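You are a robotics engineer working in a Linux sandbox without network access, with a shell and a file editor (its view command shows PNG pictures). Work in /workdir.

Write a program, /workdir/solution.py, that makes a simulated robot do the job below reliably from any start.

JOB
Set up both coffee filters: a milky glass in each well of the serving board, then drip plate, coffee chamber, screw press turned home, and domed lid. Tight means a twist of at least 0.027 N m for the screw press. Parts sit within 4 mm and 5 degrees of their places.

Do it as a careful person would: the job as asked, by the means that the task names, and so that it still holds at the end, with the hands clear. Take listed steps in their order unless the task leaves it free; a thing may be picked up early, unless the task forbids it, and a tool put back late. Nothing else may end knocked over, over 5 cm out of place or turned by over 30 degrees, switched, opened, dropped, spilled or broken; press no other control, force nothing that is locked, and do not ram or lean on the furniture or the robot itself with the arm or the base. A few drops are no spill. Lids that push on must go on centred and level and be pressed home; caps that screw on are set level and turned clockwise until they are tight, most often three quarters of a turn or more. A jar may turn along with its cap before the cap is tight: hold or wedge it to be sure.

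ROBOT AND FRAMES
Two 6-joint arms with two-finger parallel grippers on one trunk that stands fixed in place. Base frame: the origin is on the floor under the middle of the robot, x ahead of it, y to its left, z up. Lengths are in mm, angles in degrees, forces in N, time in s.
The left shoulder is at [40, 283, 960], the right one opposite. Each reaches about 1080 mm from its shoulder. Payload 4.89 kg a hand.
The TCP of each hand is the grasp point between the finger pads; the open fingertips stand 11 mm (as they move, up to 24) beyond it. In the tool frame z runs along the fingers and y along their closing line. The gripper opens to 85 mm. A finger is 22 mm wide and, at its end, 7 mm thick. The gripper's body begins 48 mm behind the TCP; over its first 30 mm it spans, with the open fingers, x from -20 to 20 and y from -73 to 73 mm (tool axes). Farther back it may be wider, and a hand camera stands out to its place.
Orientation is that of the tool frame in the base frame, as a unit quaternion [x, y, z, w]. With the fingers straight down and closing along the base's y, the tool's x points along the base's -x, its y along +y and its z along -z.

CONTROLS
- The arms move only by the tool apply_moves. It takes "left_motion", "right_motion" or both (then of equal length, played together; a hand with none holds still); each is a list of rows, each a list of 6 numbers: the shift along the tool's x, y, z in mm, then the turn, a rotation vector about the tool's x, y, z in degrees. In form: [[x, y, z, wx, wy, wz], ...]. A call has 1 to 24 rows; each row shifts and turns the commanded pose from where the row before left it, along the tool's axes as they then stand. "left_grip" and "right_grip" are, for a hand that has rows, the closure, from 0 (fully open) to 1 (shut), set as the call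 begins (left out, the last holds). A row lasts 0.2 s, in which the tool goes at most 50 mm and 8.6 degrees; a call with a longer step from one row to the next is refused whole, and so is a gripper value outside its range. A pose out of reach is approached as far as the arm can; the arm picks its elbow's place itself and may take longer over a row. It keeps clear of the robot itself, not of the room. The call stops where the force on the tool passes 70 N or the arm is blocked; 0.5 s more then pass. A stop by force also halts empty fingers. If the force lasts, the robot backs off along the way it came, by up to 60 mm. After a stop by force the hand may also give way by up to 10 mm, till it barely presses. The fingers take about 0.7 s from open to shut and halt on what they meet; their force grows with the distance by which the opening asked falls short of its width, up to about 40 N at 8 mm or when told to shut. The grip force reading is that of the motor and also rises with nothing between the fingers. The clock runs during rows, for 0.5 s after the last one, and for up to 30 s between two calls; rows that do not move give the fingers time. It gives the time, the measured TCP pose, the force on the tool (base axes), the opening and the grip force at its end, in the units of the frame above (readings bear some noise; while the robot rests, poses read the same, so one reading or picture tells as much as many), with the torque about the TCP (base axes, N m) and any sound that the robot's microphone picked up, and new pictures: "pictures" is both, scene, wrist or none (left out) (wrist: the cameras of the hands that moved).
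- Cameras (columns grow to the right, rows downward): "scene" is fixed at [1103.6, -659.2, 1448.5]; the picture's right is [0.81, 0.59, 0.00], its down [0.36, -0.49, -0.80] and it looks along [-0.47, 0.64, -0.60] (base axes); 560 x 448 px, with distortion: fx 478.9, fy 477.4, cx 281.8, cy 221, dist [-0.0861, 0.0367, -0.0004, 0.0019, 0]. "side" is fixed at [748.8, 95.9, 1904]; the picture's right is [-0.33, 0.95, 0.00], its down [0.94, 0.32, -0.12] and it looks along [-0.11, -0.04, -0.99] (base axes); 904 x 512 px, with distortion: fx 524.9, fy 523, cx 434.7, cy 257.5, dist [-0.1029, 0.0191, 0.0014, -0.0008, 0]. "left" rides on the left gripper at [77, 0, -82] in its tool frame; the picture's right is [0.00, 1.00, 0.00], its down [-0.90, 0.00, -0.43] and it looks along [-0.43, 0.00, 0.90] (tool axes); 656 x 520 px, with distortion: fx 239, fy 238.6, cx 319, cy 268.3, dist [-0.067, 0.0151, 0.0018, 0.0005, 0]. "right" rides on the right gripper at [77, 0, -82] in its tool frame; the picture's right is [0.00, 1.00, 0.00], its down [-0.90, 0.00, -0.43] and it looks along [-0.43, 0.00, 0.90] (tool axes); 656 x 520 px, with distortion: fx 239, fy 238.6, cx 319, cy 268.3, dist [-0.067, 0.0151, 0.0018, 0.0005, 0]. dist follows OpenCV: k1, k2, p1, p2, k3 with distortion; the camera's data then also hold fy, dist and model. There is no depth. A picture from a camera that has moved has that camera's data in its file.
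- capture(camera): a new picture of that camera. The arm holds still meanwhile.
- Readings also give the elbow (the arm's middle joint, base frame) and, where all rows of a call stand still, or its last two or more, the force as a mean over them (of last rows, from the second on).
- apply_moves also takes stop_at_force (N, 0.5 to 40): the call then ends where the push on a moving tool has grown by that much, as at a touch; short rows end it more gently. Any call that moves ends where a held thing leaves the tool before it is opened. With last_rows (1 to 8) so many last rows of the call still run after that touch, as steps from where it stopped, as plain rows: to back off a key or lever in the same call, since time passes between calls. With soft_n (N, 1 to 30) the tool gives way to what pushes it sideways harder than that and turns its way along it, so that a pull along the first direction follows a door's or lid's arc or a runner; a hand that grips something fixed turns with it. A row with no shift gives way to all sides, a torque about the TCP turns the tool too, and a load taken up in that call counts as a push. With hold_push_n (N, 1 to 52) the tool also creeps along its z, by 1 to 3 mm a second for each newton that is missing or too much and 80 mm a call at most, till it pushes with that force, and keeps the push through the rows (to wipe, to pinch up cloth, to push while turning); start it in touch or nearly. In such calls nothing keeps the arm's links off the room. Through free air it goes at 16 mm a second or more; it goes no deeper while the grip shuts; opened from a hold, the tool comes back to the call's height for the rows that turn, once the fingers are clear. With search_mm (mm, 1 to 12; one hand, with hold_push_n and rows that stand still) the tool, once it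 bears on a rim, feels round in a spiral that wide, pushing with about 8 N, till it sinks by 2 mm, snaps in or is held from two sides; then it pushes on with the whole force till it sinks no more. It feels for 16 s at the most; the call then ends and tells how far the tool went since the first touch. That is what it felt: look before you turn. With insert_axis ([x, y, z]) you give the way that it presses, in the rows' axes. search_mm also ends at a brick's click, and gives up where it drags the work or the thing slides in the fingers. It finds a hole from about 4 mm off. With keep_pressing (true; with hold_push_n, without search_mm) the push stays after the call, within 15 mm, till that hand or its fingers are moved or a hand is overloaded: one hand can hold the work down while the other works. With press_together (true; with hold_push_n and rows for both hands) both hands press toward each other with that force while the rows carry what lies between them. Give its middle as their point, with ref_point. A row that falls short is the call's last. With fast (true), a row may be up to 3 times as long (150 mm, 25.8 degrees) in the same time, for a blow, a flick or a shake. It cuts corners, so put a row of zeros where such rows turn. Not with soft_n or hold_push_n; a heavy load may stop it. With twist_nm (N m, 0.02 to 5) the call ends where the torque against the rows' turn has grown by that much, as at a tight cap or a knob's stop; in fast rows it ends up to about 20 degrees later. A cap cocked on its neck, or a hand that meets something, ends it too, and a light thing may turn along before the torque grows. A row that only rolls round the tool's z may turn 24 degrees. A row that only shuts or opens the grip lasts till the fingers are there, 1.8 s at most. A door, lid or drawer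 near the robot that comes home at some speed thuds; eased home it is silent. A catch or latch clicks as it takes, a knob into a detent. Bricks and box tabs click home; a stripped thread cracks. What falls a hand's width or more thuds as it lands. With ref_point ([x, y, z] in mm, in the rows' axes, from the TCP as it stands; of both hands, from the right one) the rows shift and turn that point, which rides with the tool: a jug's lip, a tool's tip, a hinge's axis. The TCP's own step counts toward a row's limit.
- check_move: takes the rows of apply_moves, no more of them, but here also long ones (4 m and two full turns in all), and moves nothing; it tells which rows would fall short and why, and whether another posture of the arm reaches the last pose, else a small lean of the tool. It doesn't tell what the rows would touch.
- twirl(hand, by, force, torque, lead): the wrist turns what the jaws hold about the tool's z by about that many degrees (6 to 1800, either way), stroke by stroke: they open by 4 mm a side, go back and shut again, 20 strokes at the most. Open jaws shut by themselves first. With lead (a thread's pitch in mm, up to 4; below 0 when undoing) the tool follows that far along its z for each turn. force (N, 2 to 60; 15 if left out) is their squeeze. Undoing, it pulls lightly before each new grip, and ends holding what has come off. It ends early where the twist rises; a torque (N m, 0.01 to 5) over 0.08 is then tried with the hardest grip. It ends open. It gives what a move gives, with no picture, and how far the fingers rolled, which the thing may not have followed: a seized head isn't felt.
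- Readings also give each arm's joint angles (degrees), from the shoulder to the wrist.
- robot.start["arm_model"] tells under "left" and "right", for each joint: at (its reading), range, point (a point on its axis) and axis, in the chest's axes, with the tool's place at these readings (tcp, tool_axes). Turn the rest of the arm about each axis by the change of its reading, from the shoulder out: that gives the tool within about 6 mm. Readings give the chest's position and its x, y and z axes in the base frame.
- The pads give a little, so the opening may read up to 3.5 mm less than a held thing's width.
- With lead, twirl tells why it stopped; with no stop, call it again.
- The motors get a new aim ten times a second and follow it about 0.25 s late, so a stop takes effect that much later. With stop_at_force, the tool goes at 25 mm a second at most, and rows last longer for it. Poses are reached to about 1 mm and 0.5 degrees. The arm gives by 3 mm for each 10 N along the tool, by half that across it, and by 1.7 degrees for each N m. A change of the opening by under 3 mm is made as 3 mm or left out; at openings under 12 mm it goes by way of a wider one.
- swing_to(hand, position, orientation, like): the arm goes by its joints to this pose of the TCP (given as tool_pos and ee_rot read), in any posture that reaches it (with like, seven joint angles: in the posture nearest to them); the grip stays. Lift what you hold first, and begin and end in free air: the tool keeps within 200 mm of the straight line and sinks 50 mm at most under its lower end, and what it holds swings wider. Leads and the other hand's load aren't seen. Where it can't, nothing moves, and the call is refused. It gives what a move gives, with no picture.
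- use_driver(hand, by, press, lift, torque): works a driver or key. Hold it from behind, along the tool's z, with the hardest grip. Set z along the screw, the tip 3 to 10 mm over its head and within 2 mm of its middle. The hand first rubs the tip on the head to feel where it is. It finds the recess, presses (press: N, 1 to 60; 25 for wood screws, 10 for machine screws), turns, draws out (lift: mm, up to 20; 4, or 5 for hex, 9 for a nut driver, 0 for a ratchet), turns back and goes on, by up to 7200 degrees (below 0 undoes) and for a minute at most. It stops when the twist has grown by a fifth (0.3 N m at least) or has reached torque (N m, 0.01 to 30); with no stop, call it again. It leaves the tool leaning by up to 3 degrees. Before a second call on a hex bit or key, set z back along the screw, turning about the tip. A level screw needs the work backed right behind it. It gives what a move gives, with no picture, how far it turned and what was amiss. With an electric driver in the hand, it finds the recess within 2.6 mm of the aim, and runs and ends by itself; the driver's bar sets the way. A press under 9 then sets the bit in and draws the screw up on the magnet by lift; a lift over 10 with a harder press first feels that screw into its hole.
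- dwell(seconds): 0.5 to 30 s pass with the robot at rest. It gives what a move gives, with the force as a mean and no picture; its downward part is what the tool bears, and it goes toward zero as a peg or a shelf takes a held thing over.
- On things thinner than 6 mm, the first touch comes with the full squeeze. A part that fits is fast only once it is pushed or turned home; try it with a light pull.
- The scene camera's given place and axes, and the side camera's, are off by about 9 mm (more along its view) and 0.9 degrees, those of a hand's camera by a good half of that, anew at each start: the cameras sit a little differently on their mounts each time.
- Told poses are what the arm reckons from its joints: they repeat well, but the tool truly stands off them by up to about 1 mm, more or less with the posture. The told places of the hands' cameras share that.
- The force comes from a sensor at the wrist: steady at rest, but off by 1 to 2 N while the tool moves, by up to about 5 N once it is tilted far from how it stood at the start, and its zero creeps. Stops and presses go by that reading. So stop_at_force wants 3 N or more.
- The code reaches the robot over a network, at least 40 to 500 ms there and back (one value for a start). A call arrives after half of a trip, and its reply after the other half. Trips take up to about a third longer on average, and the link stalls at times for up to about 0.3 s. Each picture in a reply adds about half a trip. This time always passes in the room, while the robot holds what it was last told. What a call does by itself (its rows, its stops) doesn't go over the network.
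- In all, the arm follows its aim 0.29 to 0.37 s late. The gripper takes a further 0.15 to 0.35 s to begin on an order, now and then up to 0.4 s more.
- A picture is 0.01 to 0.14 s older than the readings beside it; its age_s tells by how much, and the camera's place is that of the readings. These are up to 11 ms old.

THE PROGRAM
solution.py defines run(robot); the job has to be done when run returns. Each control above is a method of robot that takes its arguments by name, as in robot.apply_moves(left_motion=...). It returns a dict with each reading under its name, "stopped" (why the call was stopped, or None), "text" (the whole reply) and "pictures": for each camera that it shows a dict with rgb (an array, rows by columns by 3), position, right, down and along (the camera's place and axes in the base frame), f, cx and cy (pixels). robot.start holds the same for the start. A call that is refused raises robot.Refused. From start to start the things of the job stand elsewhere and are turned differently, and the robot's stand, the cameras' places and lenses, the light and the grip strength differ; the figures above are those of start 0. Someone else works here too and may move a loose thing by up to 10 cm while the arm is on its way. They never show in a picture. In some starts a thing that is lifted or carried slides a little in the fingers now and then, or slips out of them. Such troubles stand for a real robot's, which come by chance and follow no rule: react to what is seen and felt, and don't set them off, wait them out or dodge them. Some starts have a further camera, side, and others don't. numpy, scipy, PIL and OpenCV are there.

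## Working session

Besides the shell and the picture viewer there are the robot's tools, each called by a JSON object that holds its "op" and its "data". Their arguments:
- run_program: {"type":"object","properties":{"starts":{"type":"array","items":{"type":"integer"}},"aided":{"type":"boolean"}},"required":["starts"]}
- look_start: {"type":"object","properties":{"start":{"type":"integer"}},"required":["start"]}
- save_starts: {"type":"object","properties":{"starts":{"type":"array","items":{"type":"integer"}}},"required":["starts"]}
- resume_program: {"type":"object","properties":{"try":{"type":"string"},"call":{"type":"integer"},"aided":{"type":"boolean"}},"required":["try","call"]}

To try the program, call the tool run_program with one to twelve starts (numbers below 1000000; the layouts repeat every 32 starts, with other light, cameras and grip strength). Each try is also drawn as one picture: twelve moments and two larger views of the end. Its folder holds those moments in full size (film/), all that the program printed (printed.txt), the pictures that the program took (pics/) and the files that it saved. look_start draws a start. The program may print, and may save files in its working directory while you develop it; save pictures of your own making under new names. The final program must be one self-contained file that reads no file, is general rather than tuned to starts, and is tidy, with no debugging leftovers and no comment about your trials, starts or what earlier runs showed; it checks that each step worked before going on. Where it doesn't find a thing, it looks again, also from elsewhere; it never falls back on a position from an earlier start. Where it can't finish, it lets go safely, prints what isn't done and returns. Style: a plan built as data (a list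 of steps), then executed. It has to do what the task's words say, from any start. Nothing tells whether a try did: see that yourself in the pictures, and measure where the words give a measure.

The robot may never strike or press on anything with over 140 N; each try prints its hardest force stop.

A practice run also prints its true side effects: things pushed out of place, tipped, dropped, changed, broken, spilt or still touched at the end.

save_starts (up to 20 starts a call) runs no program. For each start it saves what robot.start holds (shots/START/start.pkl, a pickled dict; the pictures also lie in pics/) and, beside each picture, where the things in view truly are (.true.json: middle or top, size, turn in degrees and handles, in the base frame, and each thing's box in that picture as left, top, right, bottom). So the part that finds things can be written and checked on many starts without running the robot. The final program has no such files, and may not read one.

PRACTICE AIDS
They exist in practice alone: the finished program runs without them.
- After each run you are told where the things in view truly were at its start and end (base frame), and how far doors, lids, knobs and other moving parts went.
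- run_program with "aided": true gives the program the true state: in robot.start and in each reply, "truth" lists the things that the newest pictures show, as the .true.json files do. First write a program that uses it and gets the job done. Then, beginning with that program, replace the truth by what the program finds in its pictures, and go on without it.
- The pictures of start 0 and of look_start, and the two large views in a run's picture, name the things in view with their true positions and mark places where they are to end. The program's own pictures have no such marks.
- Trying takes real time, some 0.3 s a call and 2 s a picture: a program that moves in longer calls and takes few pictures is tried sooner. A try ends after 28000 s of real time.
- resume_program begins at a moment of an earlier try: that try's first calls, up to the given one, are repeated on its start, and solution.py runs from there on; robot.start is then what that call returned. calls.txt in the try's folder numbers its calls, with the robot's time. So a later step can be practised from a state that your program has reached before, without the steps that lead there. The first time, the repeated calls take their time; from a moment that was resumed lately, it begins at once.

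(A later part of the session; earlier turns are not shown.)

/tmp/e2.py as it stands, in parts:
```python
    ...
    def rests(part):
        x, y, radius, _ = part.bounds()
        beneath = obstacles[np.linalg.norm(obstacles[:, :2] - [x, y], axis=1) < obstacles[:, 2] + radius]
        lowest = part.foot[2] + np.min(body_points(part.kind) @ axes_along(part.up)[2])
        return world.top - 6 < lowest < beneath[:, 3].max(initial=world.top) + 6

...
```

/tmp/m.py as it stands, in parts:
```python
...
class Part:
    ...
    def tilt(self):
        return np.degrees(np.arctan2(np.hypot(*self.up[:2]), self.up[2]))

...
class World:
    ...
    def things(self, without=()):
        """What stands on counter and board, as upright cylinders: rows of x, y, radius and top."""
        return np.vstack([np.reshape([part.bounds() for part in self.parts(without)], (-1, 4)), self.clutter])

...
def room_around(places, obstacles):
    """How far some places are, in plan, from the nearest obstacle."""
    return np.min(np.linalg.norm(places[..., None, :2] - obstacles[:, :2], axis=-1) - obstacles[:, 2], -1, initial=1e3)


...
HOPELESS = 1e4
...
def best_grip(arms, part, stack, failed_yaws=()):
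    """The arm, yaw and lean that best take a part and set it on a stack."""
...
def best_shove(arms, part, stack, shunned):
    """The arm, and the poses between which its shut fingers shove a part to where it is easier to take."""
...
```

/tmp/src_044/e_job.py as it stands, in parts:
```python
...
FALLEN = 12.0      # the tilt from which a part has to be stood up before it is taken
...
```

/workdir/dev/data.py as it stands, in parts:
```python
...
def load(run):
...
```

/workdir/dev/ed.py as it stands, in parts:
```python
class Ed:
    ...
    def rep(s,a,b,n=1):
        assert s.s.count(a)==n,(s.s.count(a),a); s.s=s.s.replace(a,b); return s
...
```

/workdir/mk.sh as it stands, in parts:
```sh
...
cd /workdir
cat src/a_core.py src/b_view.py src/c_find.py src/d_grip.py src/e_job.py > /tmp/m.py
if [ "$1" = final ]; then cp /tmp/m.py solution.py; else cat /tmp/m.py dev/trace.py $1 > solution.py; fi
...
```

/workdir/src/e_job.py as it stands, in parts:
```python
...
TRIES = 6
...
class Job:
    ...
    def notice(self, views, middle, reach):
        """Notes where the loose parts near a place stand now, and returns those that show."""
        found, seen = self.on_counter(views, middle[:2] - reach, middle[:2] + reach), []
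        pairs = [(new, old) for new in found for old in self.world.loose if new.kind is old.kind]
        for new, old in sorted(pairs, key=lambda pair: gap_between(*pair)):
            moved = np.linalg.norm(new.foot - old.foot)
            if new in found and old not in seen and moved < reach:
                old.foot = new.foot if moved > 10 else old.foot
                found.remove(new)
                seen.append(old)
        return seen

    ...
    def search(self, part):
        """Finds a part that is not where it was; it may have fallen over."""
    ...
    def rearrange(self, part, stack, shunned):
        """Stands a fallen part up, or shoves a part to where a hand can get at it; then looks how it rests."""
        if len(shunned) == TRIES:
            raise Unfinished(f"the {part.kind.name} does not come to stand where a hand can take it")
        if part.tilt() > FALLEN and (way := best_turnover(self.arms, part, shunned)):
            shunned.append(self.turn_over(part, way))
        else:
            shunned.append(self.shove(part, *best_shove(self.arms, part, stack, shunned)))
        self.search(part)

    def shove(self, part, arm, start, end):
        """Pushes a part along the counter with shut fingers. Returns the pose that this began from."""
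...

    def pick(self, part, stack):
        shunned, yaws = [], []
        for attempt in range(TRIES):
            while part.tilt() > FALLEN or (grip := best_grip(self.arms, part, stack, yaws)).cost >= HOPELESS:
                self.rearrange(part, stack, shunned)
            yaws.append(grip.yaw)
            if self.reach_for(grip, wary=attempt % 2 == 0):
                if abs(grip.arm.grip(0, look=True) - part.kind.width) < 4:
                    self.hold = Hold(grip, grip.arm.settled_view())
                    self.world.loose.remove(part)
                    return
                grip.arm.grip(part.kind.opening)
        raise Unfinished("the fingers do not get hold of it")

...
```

```bash
cd /workdir && grep -v "support\|stroke \[" runs/050_start117/trace.txt | head -190; cat dev/det1.py
```

```text
  0     0s == find the serving board
  2     6s board [ 635.7 -101.4  802.7    0.4] 0.93 
  2     6s    cpu 1.05
  2     6s == calibrate the hand cameras
 13    45s board [ 639.1 -104.1  799.9    0. ] 0.89 [-3.7  1.   4.4  0.2 -0.   0.5]
 19    71s board [ 640.  -105.4  799.1    0.5] 0.92 [ 4.3 -0.6 -1.7 -0.3  0.1 -0.1]
 19    71s    cpu 2.23
 19    71s == find the parts
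 29   113s    part milky glass [ 840.9 -121.4  799.5]
 29   113s    part milky glass [ 450.9 -148.4  799.5]
 29   113s    part drip plate [ 317.6 -131.6  799.5]
 29   113s    part drip plate [1064.  -148.3  799.5]
 29   113s    part coffee chamber [1000.7    6.8  799.5]
 29   113s    part coffee chamber [313.1 -18.  799.5]
 29   113s    part screw press [651.6  57.9 799.5]
 29   113s    part screw press [471.  -40.4 799.5]
 29   113s    part domed lid [762.1  28.1 799.5]
 29   113s    part domed lid [408.9  55.1 799.5]
 29   113s    clutter [ 759.  -290.    80.   829.5]
 29   113s    clutter [1146.  -257.    41.   829.5]
 29   113s    clutter [ 570.  -299.    71.   859.5]
 29   113s    clutter [ 390.  -299.    86.   869.5]
 29   113s    clutter [ 915.  -251.    35.   894.5]
 29   113s    clutter [1296.  -392.    47.   824.5]
 29   113s    clutter [1026.  -506.    65.   824.5]
 29   113s    clutter [1251.  -281.    29.   819.5]
 29   113s    cpu 55.30
 29   113s == set the milky glass of filter 1
 31   151s    again milky glass [ 451.9 -149.1  799.5] moved [ 1.  -0.7] err [-0.1 -0.1  0. ] tilt 0
 32   153s    again milky glass [ 451.9 -148.9  799.5] moved [-0.   0.2] err [-0.1  0.1  0. ] tilt 0
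 33   156s    again milky glass [ 452.2 -149.7  799.5] moved [ 0.4 -0.9] err [ 0.2 -0.7  0. ] tilt 0
 33   156s   reach True left cost 0.00 [ 451.9 -148.9  876.3  -44.3    0. ]
 34   159s    hold [-0.7 -0.2 76.3] -0.05 bias [ 0.6  0.2 -0.2] 0.76 true [1.6 0.4 0. ] 0
 35   162s    again well [ 581.8 -105.6  799.5] moved [ 0.2 -0.8] 
 38   168s   lowered True [ 0.5 -1.   0.2] seat [ 581.8 -105.6  807.5] yaw -34.79
 41   173s    again milky glass [ 581.3 -105.   807.5] moved [-0.9  1.6] err [0.3 0.  0. ] tilt 0
 41   173s   sits milky glass True off [-0.4  0.6] tilt 0.42 true [ 581.  -105.   807.5] 0
 41   173s    cpu 1.19
 41   173s == set the milky glass of filter 2
 43   181s    again milky glass [ 840.5 -121.9  799.5] moved [-0.5 -0.5] err [-0.5  0.1  0. ] tilt 0
 44   183s    again milky glass [ 840.8 -121.5  799.5] moved [0.4 0.4] err [-0.2  0.5  0. ] tilt 0
 45   187s    again milky glass [ 841.5 -121.5  799.5] moved [ 0.7 -0.1] err [0.5 0.5 0. ] tilt 0
 45   187s   reach True right cost 0.00 [ 840.8 -121.5  876.3   11.7    0. ]
 46   189s    hold [-0.   0.  76.5] -0.16 bias [-1.1  0.3  1.3] 0.65 true [-0.1  0.1 -1. ] 0
 47   192s    again well [ 697.4 -104.2  799.5] moved [-0.2  0.5] 
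 50   198s   lowered True [ 0.2 -0.   0.2] seat [ 697.4 -104.2  807.5] yaw 15.49
 53   203s    again milky glass [ 696.9 -104.3  807.5] moved [-0.7 -0. ] err [-1.1  0.7  0. ] tilt 0
 53   203s   sits milky glass True off [-0.4 -0. ] tilt 0.05 true [ 698.  -105.   807.5] 0
 53   203s    cpu 1.09
 53   203s == set the drip plate of filter 1
 55   211s    again drip plate [ 318.6 -132.2  799.5] moved [ 1.  -0.6] err [ 0.6 -0.2  0. ] tilt 0
 56   214s    again drip plate [ 318.4 -131.8  799.5] moved [-0.2  0.5] err [0.4 0.2 0. ] tilt 0
 57   216s    again drip plate [ 318.4 -131.7  799.5] moved [0.1 0. ] err [0.4 0.3 0. ] tilt 0
 57   216s   reach True left cost 0.00 [ 318.4 -131.8  818.2  -52.3    0. ]
 58   218s    hold [-0.1  0.5 19.1] 0.02 bias [ 0.1  0.  -0.2] 0.82 true [-0.4 -0.2 -1. ] 1
 59   223s    again milky glass [ 580.7 -105.2  807.5] moved [-0.6 -0.2] err [-0.3 -0.2  0. ] tilt 0
 62   228s   lowered True [ 0.4 -0.5 -0.2] seat [ 580.7 -105.2  886.5] yaw -49.81
 65   233s    again drip plate [ 580.6 -106.   886.5] moved [-0.5 -0.3] err [-0.4 -0.   0. ] tilt 0
 65   233s   sits drip plate True off [-0.1 -0.8] tilt 0.37 true [ 581.  -106.   886.5] 0
 65   233s    cpu 1.42
 65   233s == set the drip plate of filter 2
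 67   243s    again drip plate [1063.3 -148.6  799.5] moved [-0.7 -0.3] err [-1.7  0.4  0. ] tilt 0
 68   246s    again drip plate [1063.5 -149.1  799.5] moved [ 0.1 -0.5] err [-1.5 -0.1  0. ] tilt 0
 69   248s    again drip plate [1063.5 -149.   799.5] moved [0. 0.] err [-1.5 -0.   0. ] tilt 0
 69   248s   reach True right cost 64.94 [1062.5 -149.8  821.6 -142.3  -40. ]
 70   250s    hold [-13.3  -0.   18.6] -40.00 bias [ 0.1 -0.  -0.2] 0.70 true [ 1.2  1.4 -0.3] 0
 71   256s    again milky glass [ 697.  -103.7  807.5] moved [0.  0.5] err [-1.   1.3  0. ] tilt 0
 74   262s   lowered True [-0.1 -0.1  0.2] seat [ 697.  -103.7  886.5] yaw -149.46
 77   266s    again drip plate [ 696.8 -103.6  886.5] moved [-0.1  0.2] err [-1.2  0.4  0. ] tilt 0
 77   266s   sits drip plate True off [-0.2  0.1] tilt 0.43 true [ 698.  -104.   886.5] 0
 77   266s    cpu 1.34
 77   266s == set the coffee chamber of filter 1
 79   276s    again coffee chamber [314.1 -18.7 799.5] moved [ 1.  -0.7] err [ 0.1  0.3 -0.5] tilt 0
 80   278s    again coffee chamber [314.  -18.5 799.5] moved [-0.1  0.2] err [ 0.   0.5 -0.5] tilt 0
 81   281s    again coffee chamber [314.1 -18.2 799.5] moved [0.  0.3] err [ 0.1  0.8 -0.5] tilt 0
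 81   281s   reach True left cost 0.00 [314.  -18.5 854.4 -44.6   0. ]
 82   284s    hold [ 0.6  0.4 55.2] 0.10 bias [-0.2 -0.   0.3] 0.95 true [-0.5 -0.8 -0.5] 0
 83   289s    again drip plate [ 580.6 -106.9  886.5] moved [ 0.1 -0.9] err [-0.4 -0.9  0. ] tilt 0
 86   295s   lowered True [0.5 0.8 0.4] seat [ 580.6 -106.9  894.5] yaw -34.92
 89   299s    again coffee chamber [ 581.4 -107.   894.5] moved [ 0.3 -0.8] err [-0.6  0.  -0.5] tilt 0
 89   299s   sits coffee chamber True off [ 0.8 -0. ] tilt 0.11 true [ 582. -107.  895.] 0
 89   299s    cpu 1.26
 89   299s == set the coffee chamber of filter 2
 91   307s    again coffee chamber [1001.4    4.4  799.5] moved [ 0.7 -2.4] err [-0.6 -1.6 -0.5] tilt 0
 92   310s    again coffee chamber [1001.6    4.6  799.5] moved [0.2 0.2] err [-0.4 -1.4 -0.5] tilt 0
 93   313s    again coffee chamber [1001.7    4.5  799.5] moved [ 0.2 -0.1] err [-0.3 -1.5 -0.5] tilt 0
 93   313s   reach True left cost 49.90 [998.3   6.6 853.  148.8 -40. ]
 94   316s    hold [-31.6   0.3  43.8] -40.07 bias [ 0.1 -0.  -0.1] 0.98 true [-0.4 -0.7 -1. ] 0
 95   320s    again drip plate [ 697.9 -105.   886.5] moved [ 1.2 -1.4] err [-0.1 -1.   0. ] tilt 0
 98   326s   lowered True [-0.4  0.3  0.2] seat [ 697.9 -105.   894.5] yaw 89.88
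101   331s    again coffee chamber [ 697.5 -104.7  894.5] moved [-0.1 -0. ] err [-0.5 -0.7 -0.5] tilt 0
101   331s   sits coffee chamber True off [-0.4  0.3] tilt 0.03 true [ 698. -104.  895.] 0
101   331s    cpu 1.21
101   331s == set the screw press of filter 1
102   336s    again screw press [471.9 -41.5 799.5] moved [ 0.9 -1.2] err [-0.1 -0.5  0. ] tilt 0
103   339s    again screw press [471.9 -40.9 799.5] moved [-0.   0.6] err [-0.1  0.1  0. ] tilt 0
104   342s    again screw press [471.9 -40.9 799.5] moved [-0.   0.1] err [-0.1  0.1  0. ] tilt 0
104   342s   reach True left cost 0.00 [471.9 -40.9 853.9 -35.7   0. ]
105   344s    hold [ 0.6  0.3 54.6] 0.05 bias [ 0.2 -0.  -0.4] 0.70 true [-0.5 -0.1 -1. ] 0
106   348s    again coffee chamber [ 581.6 -107.4  894.5] moved [ 0.2 -0.4] err [-0.4 -0.4 -0.5] tilt 0
110   357s   lowered True [ 0.1 -0.1 -0.2] seat [ 581.6 -107.4  921. ] yaw -34.91
113   362s    again coffee chamber [ 581.4 -107.4  894.5] moved [-0.3  0. ] err [ 0.4 -0.4 -0.5] tilt 0
113   362s    press height 26.37 err [ 0.4 -0.4 -0.6] tilt 0
113   362s   sits screw press True off [0. 0.] tilt 2.49 true [ 581.  -107.   921.5] 0
113   362s    cpu 1.07
113   362s == turn the screw press of filter 1 home
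113   362s    stroke right 0 -146.79 183.21
115   370s    again coffee chamber [ 580.7 -106.6  894.5] moved [-0.6  0.7] err [-0.3  0.4 -0.5] tilt 0
124   387s     twist 0.013 push 10.50 yaw -146.79 z 973.10
133   403s     twist 0.000 push 10.50 yaw -146.79 z 973.10
142   419s     twist 0.007 push 11.00 yaw -146.79 z 973.10
151   434s     twist 0.010 push 11.80 yaw -146.79 z 974.10
160   450s     twist 0.007 push 10.40 yaw -146.79 z 973.10
169   464s     twist 0.010 push 10.30 yaw -146.79 z 973.30
178   480s     twist 0.003 push 10.50 yaw -146.79 z 972.80
193   503s     twist 0.067 push 12.30 yaw 134.21 z 974.00
197   507s     twist 0.073 push 12.50 yaw 127.21 z 973.90
201   512s     twist 0.057 push 12.30 yaw 120.21 z 973.80
205   516s     twist 0.067 push 12.10 yaw 113.21 z 973.80
207   518s    tighten True turned 2161 ['0.003', '0.067', '0.073', '0.057', '0.067']
215   530s    again coffee chamber [ 581.2 -104.7  894.5] moved [0.5 1.9] err [-0.8  0.3 -0.5] tilt 0
215   530s    press height 21.71 err [-0.8  0.3 -0.3] tilt 0
215   530s    again coffee chamber [ 581.2 -104.7  894.5] moved [-0. -0.] err [-0.8  0.3 -0.5] tilt 0
215   530s    cpu 0.54
215   530s == set the screw press of filter 2
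217   537s    again screw press [652.8  56.9 799.5] moved [ 1.2 -1. ] err [-0.2 -0.1  0. ] tilt 0
218   540s    again screw press [652.7  56.7 799.5] moved [-0.  -0.1] err [-0.3 -0.3  0. ] tilt 0
219   542s    again screw press [652.4  56.9 799.5] moved [-0.3  0.2] err [-0.6 -0.1  0. ] tilt 0
219   542s   reach True left cost 0.00 [652.7  56.7 853.9 -20.3   0. ]
220   544s    hold [ 0.9  0.2 54.6] -0.06 bias [-0.  -0.   0.1] 0.71 true [-0.7  0.3 -1. ] 0
221   548s    again coffee chamber [ 699.  -104.5  894.5] moved [1.5 0.2] err [-0.  -0.5 -0.5] tilt 0
225   558s   lowered True [0.5 0.3 0.1] seat [ 699.  -104.5  921. ] yaw -30.05
228   562s    again coffee chamber [ 699.  -103.8  894.5] moved [0.  0.7] err [-0.   0.2 -0.5] tilt 0
228   562s    press height 26.45 err [-0.   0.2 -0.6] tilt 0
228   562s   sits screw press True off [0. 0.] tilt 1.65 true [ 699.  -104.   921.5] 0
228   562s    cpu 0.99
228   562s == turn the screw press of filter 2 home
228   562s    stroke right 0 -149.51 180.49
230   570s    again coffee chamber [ 698.7 -103.2  894.5] moved [-0.3  0.6] err [-0.3  0.8 -0.5] tilt 0
239   586s     twist 0.007 push 9.40 yaw -149.51 z 973.70
248   601s     twist 0.003 push 9.30 yaw -149.51 z 973.80
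257   618s     twist 0.000 push 9.50 yaw -149.51 z 973.30
266   633s     twist 0.007 push 9.50 yaw -149.51 z 973.60
275   650s     twist -0.010 push 9.90 yaw -149.51 z 973.60
284   664s     twist 0.007 push 9.50 yaw -149.51 z 973.70
293   680s     twist 0.010 push 9.60 yaw -149.51 z 973.60
308   703s     twist 0.080 push 11.60 yaw 131.49 z 974.20
312   707s     twist 0.043 push 11.50 yaw 124.49 z 974.20
316   711s     twist 0.060 push 11.90 yaw 117.49 z 974.10
320   715s     twist 0.050 push 11.90 yaw 110.49 z 974.10
322   718s    tighten True turned 2188 ['0.010', '0.080', '0.043', '0.060', '0.050']
330   730s    again coffee chamber [ 697.9 -103.6  894.5] moved [-0.8 -0.4] err [-0.1  0.4 -0.5] tilt 0
330   730s    press height 21.49 err [-0.1  0.4 -0.5] tilt 0
330   730s    again coffee chamber [ 697.9 -103.6  894.5] moved [-0. -0.] err [-0.1  0.4 -0.5] tilt 0
330   730s    cpu 0.54
330   730s == set the domed lid of filter 1
332   736s    again domed lid [409.7  53.7 799.5] moved [ 0.7 -1.4] err [-0.3 -0.3  0. ] tilt 0
333   739s    again domed lid [409.7  53.9 799.5] moved [0.  0.2] err [-0.3 -0.1  0. ] tilt 0
334   742s    again domed lid [409.6  54.1 799.5] moved [-0.1  0.3] err [-0.4  0.1  0. ] tilt 0
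334   742s   reach True left cost 0.00 [409.7  53.9 849.9 -30.9   0. ]
335   743s    hold [ 0.3  0.4 50. ] -0.08 bias [ 0.2 -0.  -0.4] 0.80 true [-0.3  0.4 -1. ] 0
336   748s    again coffee chamber [ 582.2 -106.   894.5] moved [ 1.  -1.3] err [ 0.2 -1.  -0.5] tilt 0
340   756s   lowered True [ 0.4 -0.7  0.2] seat [ 582.2 -106.   948.5] yaw -34.80
343   761s    again domed lid [ 582.5 -107.1  948.5] moved [-0.1 -0.4] err [ 0.5 -0.1 -1. ] tilt 0
343   761s   sits domed lid True off [ 0.3 -1.1] tilt 0.26 true [ 582.  -107.   949.5] 0
343   761s    cpu 1.04
343   761s == set the domed lid of filter 2
344   764s    again domed lid [763.   27.  799.5] moved [ 0.9 -1.1] err [-0.  0.  0.] tilt 0
345   767s    again domed lid [763.2  26.8 799.5] moved [ 0.2 -0.2] err [ 0.2 -0.2  0. ] tilt 0
346   770s    again domed lid [763.1  27.2 799.5] moved [-0.1  0.3] err [0.1 0.2 0. ] tilt 0
346   770s   reach True left cost 0.00 [763.2  26.8 849.9 -19.6   0. ]
347   771s    hold [-0.1  0.2 50. ] 0.10 bias [-0.   0.   0.1] 0.72 true [ 0.4 -0.  -1. ] 0
348   775s    again coffee chamber [ 698.6 -105.1  894.5] moved [ 0.7 -1.4] err [ 0.6 -1.1 -0.5] tilt 0
352   782s   lowered True [-0.4 -0.3  0.2] seat [ 698.6 -105.1  948.5] yaw -30.10
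355   787s    again domed lid [ 698.8 -105.8  948.5] moved [ 0.5 -0.5] err [ 0.8 -0.8 -1. ] tilt 0
355   787s   sits domed lid True off [ 0.2 -0.7] tilt 0.32 true [ 698.  -105.   949.5] 0
355   787s    cpu 1.01
355   787s == inspect both filters
357   794s    again domed lid [ 585.7 -104.2  948.5] moved [3.2 3. ] err [-0.3  0.8 -1. ] tilt 0
357   794s   sits domed lid True off [3.5 1.9] tilt 0.73 true [ 586.  -105.   949.5] 0
358   796s    again domed lid [ 698.  -104.4  948.5] moved [-0.8  1.4] err [ 0.   0.6 -1. ] tilt 0
358   796s   sits domed lid True off [-0.6  0.7] tilt 0.15 true [ 698.  -105.   949.5] 0
358   796s    cpu 0.26
359   800s max rss MB 569 cpu 72.15
import sys,time,re; sys.path[:0]=['/workdir/dev','/tmp']
from data import *; from mont import mont
import m; np.set_printoptions(suppress=True,precision=2,linewidth=200)
def tfoot(t): return np.array([t['centre'][0],t['centre'][1],t['foot_top_z'][0]],float)
def setup(run):
    run='/workdir/runs/'+run; L,P=load(run); step={e['n']:e.get('step','') for e in L}; errs={}
    for p in P: p['step']=step[p['n']]; p['kind']=next((k for k in m.KINDS if k.name in p['step']),None)
    for cam in('left','right'):
        err=np.zeros(6); V=[mkview(m,p,err) for p in P if p['cam']==cam and p['tag'].startswith('calibrate')]
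        b=m.board_guesses(V[:4],np.array([[60,420,960],[60,-420,960.]]))[0]; b,q=m.fit_board(V,b,err); errs[cam]=err
    return L,P,errs,b
```

```bash
cd /workdir && cat dev/calls.py; python3 dev/calls.py 050_start117 336 359; python3 - <<'E'
import pickle,numpy as np
L=pickle.load(open('/workdir/runs/050_start117/log.pkl','rb'))
for e in L[334:]:
    T=e['reply'].get('truth')
    if T:
        print(e['n'],[(t['name'][:9],t['centre'],t['tilt']) for t in T if abs(t['centre'][0]-582)<25 and abs(t['centre'][1]+105)<20])
E
cat runs/050_start117/printed.txt
```

```text
import pickle,numpy as np,sys
np.set_printoptions(suppress=True,precision=1,linewidth=200)
from scipy.spatial.transform import Rotation as Ro
run,a,b=sys.argv[1],int(sys.argv[2]),int(sys.argv[3]); name=sys.argv[4] if len(sys.argv)>4 else ''
L=pickle.load(open(f'/workdir/runs/{run}/log.pkl','rb'))
for e in L:
    r=e['reply']
    if a<=e['n']<=b and 'left_tool_pos' in r and e['n']:
        sd='left' if 'left_motion' in e['args'] or e['args'].get('hand')=='left' else 'right'
        A=Ro.from_quat(r[sd+'_ee_rot']).as_matrix()
        yaw=np.degrees(np.arctan2(-A[0,1],A[1,1])); lean=np.degrees(np.arctan2(-A[2,0],-A[2,2]))
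        T=[([int(x) for x in t['centre']],t['tilt']) for t in (r.get('truth') or []) if name and name in t['name']]
        print(e['n'],'%.0fs'%r['t'],e['tag'][-26:],sd[0],len(e['args'].get(sd+'_motion',[])),r[sd+'_tool_pos'],'%.0f %.0f'%(yaw,lean),'w',r[sd+'_grip_width'],r[sd+'_grip_force'],r[sd+'_contact_force'],'STOP' if r['stopped'] else '',T if e['pics'] else '')
336 748s o/put/sight_seat/look_from l 21 [640.6, -140.4, 1040.7] -35 0 w 16.8 30.1 [-0.7, 0.2, -0.6]  []
337 751s rry_to/put/lower/look_from l 8 [582.1, -105.9, 1017.5] -35 -0 w 16.8 29.5 [-0.1, 0.1, -0.3]  []
338 752s et_part/carry_to/put/lower l 2 [582.6, -106.8, 1008.6] -34 0 w 16.8 29.9 [-0.3, 0.2, 0.0]  
339 754s et_part/carry_to/put/lower l 8 [582.9, -107.2, 999.4] -34 0 w 16.8 30.1 [-0.3, 0.3, 0.4] STOP 
340 756s et_part/carry_to/put/lower l 6 [582.4, -107.2, 999.3] -35 0 w 16.8 29.8 [0.1, 0.4, 1.5] STOP 
341 758s part/carry_to/release/grip l 1 [582.5, -107.2, 999.3] -35 -0 w 36.3 0.0 [-0.6, 0.0, 0.0]  
342 759s /carry_to/release/withdraw l 4 [582.3, -107.2, 1025.7] -35 -0 w 36.3 0.0 [-1.0, 0.4, -1.0]  
343 761s /carry_to/release/withdraw l 3 [582.8, -106.8, 1039.9] -35 -0 w 85.1 0.1 [-0.7, -0.7, -0.6]  []
344 764s o/pick/reach_for/look_from l 11 [761.9, 28.0, 934.2] -20 0 w 40.0 0.0 [-0.2, 0.0, 0.2]  []
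345 767s rt/carry_to/pick/reach_for l 7 [762.9, 26.6, 876.2] -19 -0 w 40.0 0.0 [0.0, 0.3, 0.2]  []
346 770s rt/carry_to/pick/reach_for l 8 [763.1, 27.7, 850.0] -20 0 w 40.0 0.0 [-0.3, 0.3, -0.2]  []
347 771s et_part/carry_to/pick/grip l 1 [763.2, 27.7, 850.1] -20 0 w 16.3 29.6 [-0.6, 0.0, -0.2]  []
348 775s o/put/sight_seat/look_from l 14 [756.5, -77.7, 1040.0] -30 0 w 16.3 29.5 [0.0, 0.8, -0.7]  []
349 777s rry_to/put/lower/look_from l 7 [699.2, -104.9, 1017.3] -30 -0 w 16.3 30.4 [-0.1, 0.8, -0.6]  []
350 778s et_part/carry_to/put/lower l 2 [697.9, -105.5, 1009.0] -30 0 w 16.3 29.4 [-0.2, 0.2, -0.1]  
351 780s et_part/carry_to/put/lower l 8 [697.7, -105.5, 999.0] -30 0 w 16.3 29.5 [-0.2, 0.3, 0.6] STOP 
352 782s et_part/carry_to/put/lower l 6 [697.7, -105.5, 999.1] -30 0 w 16.3 29.6 [0.0, -0.4, 1.3] STOP 
353 783s part/carry_to/release/grip l 1 [697.6, -105.5, 998.6] -30 -0 w 36.3 0.1 [-0.3, 0.6, 0.0]  
354 785s /carry_to/release/withdraw l 4 [698.1, -105.0, 1024.8] -30 -0 w 36.3 0.0 [-0.7, 0.4, -0.9]  
355 787s /carry_to/release/withdraw l 3 [698.2, -104.9, 1039.6] -30 0 w 85.1 0.0 [-0.5, 0.6, -0.8]  []
356 791s shows_seated/make_way/park l 15 [428.9, 377.2, 1097.9] -0 -0 w 85.1 0.0 [-0.8, -0.6, -0.6]  
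357 794s s_seated/look_at/look_from r 12 [602.4, -99.5, 1058.9] 18 10 w 85.1 0.2 [-0.3, -1.1, -0.9]  []
358 796s s_seated/look_at/look_from r 7 [719.5, -100.2, 1059.4] 15 10 w 85.1 0.0 [-0.3, -0.6, -0.9]  []
359 800s clear_hands/park r 11 [430.4, -377.7, 1095.1] -0 0 w 85.1 0.1 [0.5, -0.4, -0.1]  
334 [('milky gla', [584.0, -104.0, 850.0], 0), ('drip plat', [583.0, -106.0, 896.0], 0), ('coffee ch', [582.0, -105.0, 925.0], 0), ('screw pre', [582.0, -105.0, 940.0], 0)]
335 [('milky gla', [584.0, -104.0, 850.0], 0), ('drip plat', [583.0, -106.0, 896.0], 0), ('coffee ch', [582.0, -105.0, 925.0], 0), ('screw pre', [582.0, -105.0, 940.0], 0)]
336 [('milky gla', [584.0, -104.0, 850.0], 0), ('drip plat', [583.0, -106.0, 896.0], 0), ('coffee ch', [582.0, -105.0, 925.0], 0), ('screw pre', [582.0, -105.0, 940.0], 0)]
337 [('milky gla', [584.0, -104.0, 850.0], 0), ('drip plat', [583.0, -106.0, 896.0], 0), ('coffee ch', [582.0, -105.0, 925.0], 0), ('domed lid', [582.0, -105.0, 986.0], 0), ('screw pre', [582.0, -105.0, 940.0], 0)]
338 [('milky gla', [584.0, -104.0, 850.0], 0), ('drip plat', [583.0, -106.0, 896.0], 0), ('coffee ch', [582.0, -105.0, 925.0], 0), ('domed lid', [583.0, -106.0, 977.0], 0), ('screw pre', [582.0, -105.0, 940.0], 0)]
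339 [('milky gla', [584.0, -104.0, 850.0], 0), ('drip plat', [583.0, -106.0, 896.0], 0), ('coffee ch', [582.0, -105.0, 925.0], 0), ('domed lid', [583.0, -107.0, 968.0], 0), ('screw pre', [582.0, -105.0, 940.0], 0)]
340 [('milky gla', [584.0, -104.0, 850.0], 0), ('drip plat', [583.0, -106.0, 896.0], 0), ('coffee ch', [582.0, -105.0, 925.0], 0), ('domed lid', [583.0, -107.0, 968.0], 0), ('screw pre', [582.0, -105.0, 940.0], 0)]
341 [('milky gla', [584.0, -104.0, 850.0], 0), ('drip plat', [583.0, -106.0, 896.0], 0), ('coffee ch', [582.0, -105.0, 925.0], 0), ('domed lid', [582.0, -107.0, 968.0], 0), ('screw pre', [582.0, -105.0, 940.0], 0)]
342 [('milky gla', [584.0, -104.0, 850.0], 0), ('drip plat', [583.0, -106.0, 896.0], 0), ('coffee ch', [582.0, -105.0, 925.0], 0), ('domed lid', [582.0, -107.0, 968.0], 0), ('screw pre', [582.0, -105.0, 940.0], 0)]
343 [('milky gla', [584.0, -104.0, 850.0], 0), ('drip plat', [583.0, -106.0, 896.0], 0), ('coffee ch', [582.0, -105.0, 925.0], 0), ('domed lid', [582.0, -107.0, 968.0], 0), ('screw pre', [582.0, -105.0, 940.0], 0)]
344 [('milky gla', [584.0, -104.0, 850.0], 0), ('drip plat', [583.0, -106.0, 896.0], 0), ('coffee ch', [582.0, -105.0, 925.0], 0), ('domed lid', [582.0, -107.0, 968.0], 0), ('screw pre', [582.0, -105.0, 940.0], 0)]
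345 [('milky gla', [584.0, -104.0, 850.0], 0), ('drip plat', [583.0, -106.0, 896.0], 0), ('coffee ch', [582.0, -105.0, 925.0], 0), ('domed lid', [582.0, -107.0, 968.0], 0), ('screw pre', [582.0, -105.0, 940.0], 0)]
346 [('milky gla', [584.0, -104.0, 850.0], 0), ('drip plat', [583.0, -106.0, 896.0], 0), ('coffee ch', [582.0, -105.0, 925.0], 0), ('domed lid', [582.0, -107.0, 968.0], 0), ('screw pre', [582.0, -105.0, 940.0], 0)]
347 [('milky gla', [584.0, -104.0, 850.0], 0), ('drip plat', [583.0, -106.0, 896.0], 0), ('coffee ch', [582.0, -105.0, 925.0], 0), ('domed lid', [582.0, -107.0, 968.0], 0), ('screw pre', [582.0, -105.0, 940.0], 0)]
348 [('milky gla', [584.0, -104.0, 850.0], 0), ('drip plat', [583.0, -106.0, 896.0], 0), ('coffee ch', [582.0, -105.0, 925.0], 0), ('domed lid', [582.0, -107.0, 968.0], 0), ('screw pre', [582.0, -105.0, 940.0], 0)]
349 [('milky gla', [584.0, -104.0, 850.0], 0), ('drip plat', [583.0, -106.0, 896.0], 0), ('coffee ch', [582.0, -105.0, 925.0], 0), ('domed lid', [582.0, -107.0, 968.0], 0), ('screw pre', [582.0, -105.0, 940.0], 0)]
350 [('milky gla', [584.0, -104.0, 850.0], 0), ('drip plat', [583.0, -106.0, 896.0], 0), ('coffee ch', [582.0, -105.0, 925.0], 0), ('domed lid', [582.0, -107.0, 968.0], 0), ('screw pre', [582.0, -105.0, 940.0], 0)]
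351 [('milky gla', [584.0, -104.0, 850.0], 0), ('drip plat', [583.0, -106.0, 896.0], 0), ('coffee ch', [582.0, -105.0, 925.0], 0), ('domed lid', [582.0, -107.0, 968.0], 0), ('screw pre', [582.0, -105.0, 940.0], 0)]
352 [('milky gla', [584.0, -104.0, 850.0], 0), ('drip plat', [583.0, -106.0, 896.0], 0), ('coffee ch', [582.0, -105.0, 925.0], 0), ('domed lid', [582.0, -107.0, 968.0], 0), ('screw pre', [582.0, -105.0, 940.0], 0)]
353 [('milky gla', [584.0, -104.0, 850.0], 0), ('drip plat', [586.0, -105.0, 896.0], 0), ('coffee ch', [586.0, -105.0, 925.0], 0), ('domed lid', [586.0, -105.0, 968.0], 0), ('screw pre', [586.0, -105.0, 940.0], 0)]
354 [('milky gla', [584.0, -104.0, 850.0], 0), ('drip plat', [586.0, -105.0, 896.0], 0), ('coffee ch', [586.0, -105.0, 925.0], 0), ('domed lid', [586.0, -105.0, 968.0], 0), ('screw pre', [586.0, -105.0, 940.0], 0)]
355 [('milky gla', [584.0, -104.0, 850.0], 0), ('drip plat', [586.0, -105.0, 896.0], 0), ('coffee ch', [586.0, -105.0, 925.0], 0), ('domed lid', [586.0, -105.0, 968.0], 0), ('screw pre', [586.0, -105.0, 940.0], 0)]
356 [('milky gla', [584.0, -104.0, 850.0], 0), ('drip plat', [586.0, -105.0, 896.0], 0), ('coffee ch', [586.0, -105.0, 925.0], 0), ('domed lid', [586.0, -105.0, 968.0], 0), ('screw pre', [586.0, -105.0, 940.0], 0)]
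357 [('milky gla', [584.0, -104.0, 850.0], 0), ('drip plat', [586.0, -105.0, 896.0], 0), ('coffee ch', [586.0, -105.0, 925.0], 0), ('domed lid', [586.0, -105.0, 968.0], 0), ('screw pre', [586.0, -105.0, 940.0], 0)]
358 [('milky gla', [584.0, -104.0, 850.0], 0), ('drip plat', [586.0, -105.0, 896.0], 0), ('coffee ch', [586.0, -105.0, 925.0], 0), ('domed lid', [586.0, -105.0, 968.0], 0), ('screw pre', [586.0, -105.0, 940.0], 0)]
359 [('milky gla', [584.0, -104.0, 850.0], 0), ('drip plat', [586.0, -105.0, 896.0], 0), ('coffee ch', [586.0, -105.0, 925.0], 0), ('domed lid', [586.0, -105.0, 968.0], 0), ('screw pre', [586.0, -105.0, 940.0], 0)]
207   518s    tighten True turned 2161 ['0.003', '0.067', '0.073', '0.057', '0.067']
322   718s    tighten True turned 2188 ['0.010', '0.080', '0.043', '0.060', '0.050']
Both filters are set up.
```

```bash
cd /workdir && cat dev/final_off.py; ls runs | tr '\n' ' '
```

```text
import pickle,glob,numpy as np,sys
np.set_printoptions(suppress=True,precision=1,linewidth=200)
names=['milky glass','drip plate','coffee chamber','screw press','domed lid']; A=[]
for f in sorted(glob.glob('runs/%s*/log.pkl'%sys.argv[1])):
    L=pickle.load(open(f,'rb')); board=None; last={}
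    for e in L:
        for t in e['reply'].get('truth') or []:
            if t['name']=='serving board': board=np.array(t['centre'][:2])
    if board is None: continue
    for e in L:
        for t in e['reply'].get('truth') or []:
            for w in (-1,1):
                d=np.array(t['centre'][:2])-board-[0,58*w]
                if t['name'] in names and np.hypot(*d)<12: last[w,t['name']]=d
    if len(last)==10:
        D=np.array([[last[w,n] for n in names] for w in (-1,1)]); A+=list(D)
        print(f.split('/')[1],np.linalg.norm(D,axis=2).ravel())
A=np.array(A); print('mean',A.mean(0).ravel(),'sd',A.std(0).ravel())
002_start1 003_start0 004_start0 005_start0 006_start0 007_start0 008_start0 009_start2 010_start0 011_start0 012_start0 013_start0 014_start1 014_start8 014_start9 015_start0 015_start1 016_start10 016_start2 016_start3 016_start5 016_start6 016_start7 017_start7 018_start7 019_start11 019_start12 019_start4 019_start5 019_start8 019_start9 020_start13 020_start14 020_start15 020_start32 020_start33 020_start34 021_start0 021_start1 021_start2 021_start3 022_start4 022_start5 022_start6 023_start6 023_start9 024_start0 024_start4 024_start9 025_start1 025_start2 025_start3 026_start3 027_start3 028_start1 029_start1 030_start2 031_start1 032_start35 032_start36 032_start37 032_start38 032_start39 032_start42 033_start40 033_start42 034_start40 035_start40 036_start41 036_start43 036_start44 036_start45 036_start46 036_start47 037_start36 037_start46 037_start47 038_start64 038_start65 038_start66 038_start67 039_start64 039_start65 040_start65 041_start65 042_start65 043_start64 043_start65 043_start66 044_start66 045_start68 045_start69 045_start70 045_start71 045_start72 045_start73 046_start16 046_start17 046_start18 046_start19 046_start20 046_start21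 048_start21 049_start21 049_start53 049_start85 050_start117 050_start49 050_start52 050_start85 
```

```bash
cd /workdir && cat > dev/jumps.py <<'E'
import pickle,glob,numpy as np,sys
np.set_printoptions(suppress=True,precision=1,linewidth=200)
names=['milky glass','drip plate','coffee chamber','screw press','domed lid']; A=[]
for f in sorted(glob.glob('runs/0[3-9]*/log.pkl')):
    L=pickle.load(open(f,'rb')); board=None; last={}
    for e in L:
        for t in e['reply'].get('truth') or []:
            if t['name']=='serving board': board=np.array(t['centre'][:2],float); turn=t.get('turn',0)
    if board is None: continue
    J=[]
    for e in L:
        for t in e['reply'].get('truth') or []:
            for w in (-1,1):
                d=np.array(t['centre'][:2])-board
                ax=np.array([1,0]) if abs(d[0])>abs(d[1]) else np.array([0,1])
                d=d-58*w*ax
                if t['name'] in names and np.hypot(*d)<12 and t['centre'][2]<970:
                    if (w,t['name']) in last and t['name']=='coffee chamber' and np.linalg.norm(last[w,t['name']]-d)>2.3 and 'turn_home' not in e['tag']: J.append((e['n'],w,e['step'][-22:],e['tag'][-12:],last[w,t['name']].tolist(),d.tolist()))
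                    last[w,t['name']]=d
    if len(last)==10:
        D=np.array([[last[w,n] for n in names] for w in (-1,1)]); A+=list(D)
        print(f.split('/')[1],np.linalg.norm(D,axis=2).ravel(),J)
A=np.array(A); print('mean',A.mean(0).ravel(),'sd',A.std(0).ravel())
E
python3 dev/jumps.py
```

```text
032_start35 [1.4 1.4 0.  0.  1.  0.  1.4 1.4 1.4 1. ] []
032_start36 [0.  0.  0.  0.  1.4 0.  1.4 1.  1.  0. ] []
032_start37 [1.  1.  1.  1.  1.4 1.  1.  0.  0.  1. ] []
032_start38 [1.4 1.  1.  1.  1.  1.  2.2 1.  1.  1.4] []
032_start39 [1.  2.  1.  1.  1.  1.  2.2 1.4 1.4 1. ] []
033_start40 [1.  0.  1.  1.  1.  1.4 0.  1.4 1.4 1.4] []
033_start42 [1.  1.4 1.  1.  1.4 1.  1.  1.  1.  0. ] []
036_start41 [0.  1.  1.  1.  1.4 2.  1.  1.4 1.4 1.4] []
036_start43 [1.  1.  2.2 2.2 2.2 1.4 1.  1.4 1.4 1. ] []
036_start44 [1.  1.4 0.  0.  0.  1.  1.4 1.4 1.4 1.4] []
036_start45 [1.  2.  1.  1.  1.4 1.4 2.  0.  0.  1.4] []
036_start46 [0.  0.  2.  2.  2.  1.4 2.  1.4 1.4 1.4] []
036_start47 [1.  2.  3.2 3.2 4.1 0.  0.  1.  1.  1. ] []
037_start36 [0.  1.  1.  1.  0.  1.4 1.  1.  1.  1. ] []
037_start46 [1.  1.  1.  1.  1.  2.  1.  1.4 1.4 1.4] [(439, 1, 'crew press of filter 2', 'release/grip', [1.0, 1.0], [0.0, -2.0])]
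037_start47 [2.  1.4 0.  0.  0.  2.  2.  1.4 1.4 2. ] []
039_start65 [1.4 2.  2.  2.  0.  1.  1.  0.  0.  1. ] [(129, -1, 'crew press of filter 1', 'er/look_from', [-3.0, -1.0], [-9.0, -2.0]), (134, -1, 'crew press of filter 1', 'er/look_from', [-10.0, -3.0], [-2.0, 1.0]), (266, 1, 'crew press of filter 2', 'er/look_from', [-1.0, 1.0], [-1.0, -5.0])]
045_start68 [1. 0. 0. 0. 1. 1. 2. 1. 1. 0.] []
045_start69 [1.4 0.  0.  0.  1.4 1.  1.  0.  0.  1.4] []
045_start70 [1. 0. 1. 1. 1. 0. 0. 1. 1. 1.] [(220, 1, 'crew press of filter 2', 'release/grip', [4.0, -1.0], [1.0, -1.0])]
045_start71 [0.  0.  1.  1.  1.  1.  1.  1.4 1.4 1.4] []
045_start72 [1. 1. 0. 0. 1. 1. 1. 0. 0. 1.] []
045_start73 [0.  1.  0.  0.  1.4 0.  1.4 0.  0.  0. ] []
049_start21 [1.4 1.  1.  1.  1.4 1.  1.4 0.  0.  1.4] []
049_start53 [1.4 1.4 0.  0.  1.4 1.  1.  1.  1.  1. ] []
050_start117 [1.  3.2 3.2 3.2 3.2 1.  1.  1.  1.  1.4] [(353, -1, ' domed lid of filter 2', 'release/grip', [-1.0, -1.0], [3.0, -1.0])]
050_start52 [0.  1.4 1.  1.  1.4 1.  1.4 1.  1.  1. ] []
050_start85 [1.4 0.  1.4 1.4 1.  0.  1.  0.  0.  0. ] []
mean [ 0.2  0.1  0.  -0.   0.  -0.3  0.  -0.3 -0.1 -0.4] sd [0.9 0.5 1.  0.9 0.9 0.7 0.9 0.7 1.  0.8]
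```

```bash
cd /workdir && cat dev/ed.py && python3 - <<'E'
import sys; sys.path.insert(0,'dev')
from ed import Ed
with Ed('e_job.py') as e:
    e.rep('''            moved = np.linalg.norm(new.foot - old.foot)
            if new in found and old not in seen and moved < reach:
                old.foot = new.foot if moved > 10 else old.foot
''','''            moved = np.linalg.norm(new.foot - old.foot)
            vacant = room_around(new.foot, self.world.things([old])) > new.kind.radius - 12
            if new in found and old not in seen and moved < (reach if vacant else 10):
                old.foot = new.foot if moved > 10 else old.foot
''')
    e.rep('''        """Stands a fallen part up, or shoves a part to where a hand can get at it; then looks how it rests."""''',
          '''        """Stands a fallen part up, or shoves a part to where a hand can get at it."""''')
    e.rep('''            shunned.append(self.shove(part, *best_shove(self.arms, part, stack, shunned)))
        self.search(part)
''','''            shunned.append(self.shove(part, *best_shove(self.arms, part, stack, shunned)))
''')
    e.rep('''    def pick(self, part, stack):
        shunned, yaws = [], []
        for attempt in range(TRIES):
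            while part.tilt() > FALLEN or (grip := best_grip(self.arms, part, stack, yaws)).cost >= HOPELESS:
                self.rearrange(part, stack, shunned)
            yaws.append(grip.yaw)
''','''    def find_grip(self, part, stack, shunned, yaws):
        """The best grip on a part. Where there is none, the part is looked at anew, and rearranged if need be."""
        for looks in itertools.count():
            if part.tilt() <= FALLEN and (grip := best_grip(self.arms, part, stack, yaws)).cost < HOPELESS:
                return grip
            if looks or part.tilt() > FALLEN:
                self.rearrange(part, stack, shunned)
            self.search(part)

    def pick(self, part, stack):
        shunned, yaws = [], []
        for attempt in range(TRIES):
            grip = self.find_grip(part, stack, shunned, yaws)
            yaws.append(grip.yaw)
''')
E
./mk.sh; awk 'length>120' src/*.py; grep -h MOVED runs/0[3-5]*/trace.txt | head -60
```

```text
class Ed:
    def __init__(s,name): s.p='/workdir/src/'+name; s.s=open(s.p).read()
    def rep(s,a,b,n=1):
        assert s.s.count(a)==n,(s.s.count(a),a); s.s=s.s.replace(a,b); return s
    def between(s,a,b,new):
        assert s.s.count(a)==1,a
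        i=s.s.index(a); j=s.s.index(b,i) if b else len(s.s); s.s=s.s[:i]+new+s.s[j:]; return s
    def __enter__(s): return s
    def __exit__(s,*e):
        if e[0] is None: open(s.p,'w').write(s.s)
 60   218s   MOVED drip plate [867.4 318.7 799.6] [792.4 265.7 799.6] err [-0.6 -0.3  0.1] tilt 0
 33   135s   MOVED milky glass [804.  128.1 800.3] [884.4 127.3 800.3] err [-0.6  0.3  0.8] tilt 0
 76   257s   MOVED drip plate [881.7 272.9 800. ] [872.5 347.7 800. ] err [-0.5 -0.3  0.5] tilt 0
 59   192s   MOVED drip plate [780.3 430.1 799.5] [802.6 356.8 799.5] err [ 0.6 -0.2  0. ] tilt 0
 33   143s   MOVED milky glass [805.8 107.  799.1] [875.2 145.4 799.1] err [ 0.2  1.4 -0.4] tilt 0
 72   259s   MOVED coffee chamber [ 738.2 -318.5  799.4] [ 816.3 -318.1  799.4] err [-0.7 -0.1 -0.6] tilt 0
 24   107s   MOVED milky glass [ 840.9 -239.4  799.7] [ 894.9 -211.   799.7] err [-0.1 -1.   0.2] tilt 0
 36   154s   MOVED milky glass [891.  226.4 800.4] [844.4 147.8 800.4] err [ 0.4 -0.2  0.9] tilt 0
 36   143s   MOVED milky glass [844.2 184.9 799.7] [904.9 146.5 799.7] err [-0.1 -0.5  0.2] tilt 0
 33   133s   MOVED drip plate [885.7 375.  800.4] [869.1 293.3 800.4] err [-15.9 -81.7   0.9] tilt 0
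 33   133s   MOVED milky glass [752.1 178.6 800.4] [811.1 260.4 800.4] err [ 1.1  0.4 -0.1] tilt 0
 34   136s   MOVED drip plate [869.1 293.3 800.4] [885.7 375.7 800.4] err [0.7 0.7 0.9] tilt 0
122   422s   MOVED drip plate [853.9  47.3 887.2] [858.8 185.2 800.2] err [-0.2  0.2  0.7] tilt 0
 93  1716s   MOVED domed lid [ 742.  -164.   800.8] [ 745.  -154.1  800.8] err [-0.   0.9  1.3] tilt 0
134  1906s   MOVED domed lid [ 754.1 -176.6  800.8] [ 714.8 -121.6  800.8] err [0.8 1.4 1.3] tilt 0
 48   181s   MOVED drip plate [ 896.1 -297.6  799.9] [ 915.3 -243.6  799.9] err [-0.7  0.4  0.4] tilt 0
 65   217s   MOVED drip plate [ 406.2 -144.9  799.4] [ 346.4 -117.6  799.4] err [-0.6 -0.6 -0.1] tilt 0
 21   109s   MOVED milky glass [ 887.3 -284.8  799.6] [ 946.4 -271.7  799.6] err [1.4 0.3 0.1] tilt 0
 43   167s   MOVED milky glass [794.7 -93.1 799.6] [845.8 -82.8 799.6] err [ 0.8 -0.8  0.1] tilt 0
 25   121s   MOVED milky glass [ 452.  -148.7  799.9] [ 517.4 -194.7  799.9] err [ 1.4 -0.7  0.4] tilt 0
 50   192s   MOVED milky glass [787.1 -88.1 799.9] [838.9 -99.3 799.9] err [ 0.9 -0.3  0.4] tilt 0
 44   156s   MOVED screw press [609.9  -7.7 800.4] [498.5 -25.7 800.4] err [-111.5  -18.7    0.9] tilt 0
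```

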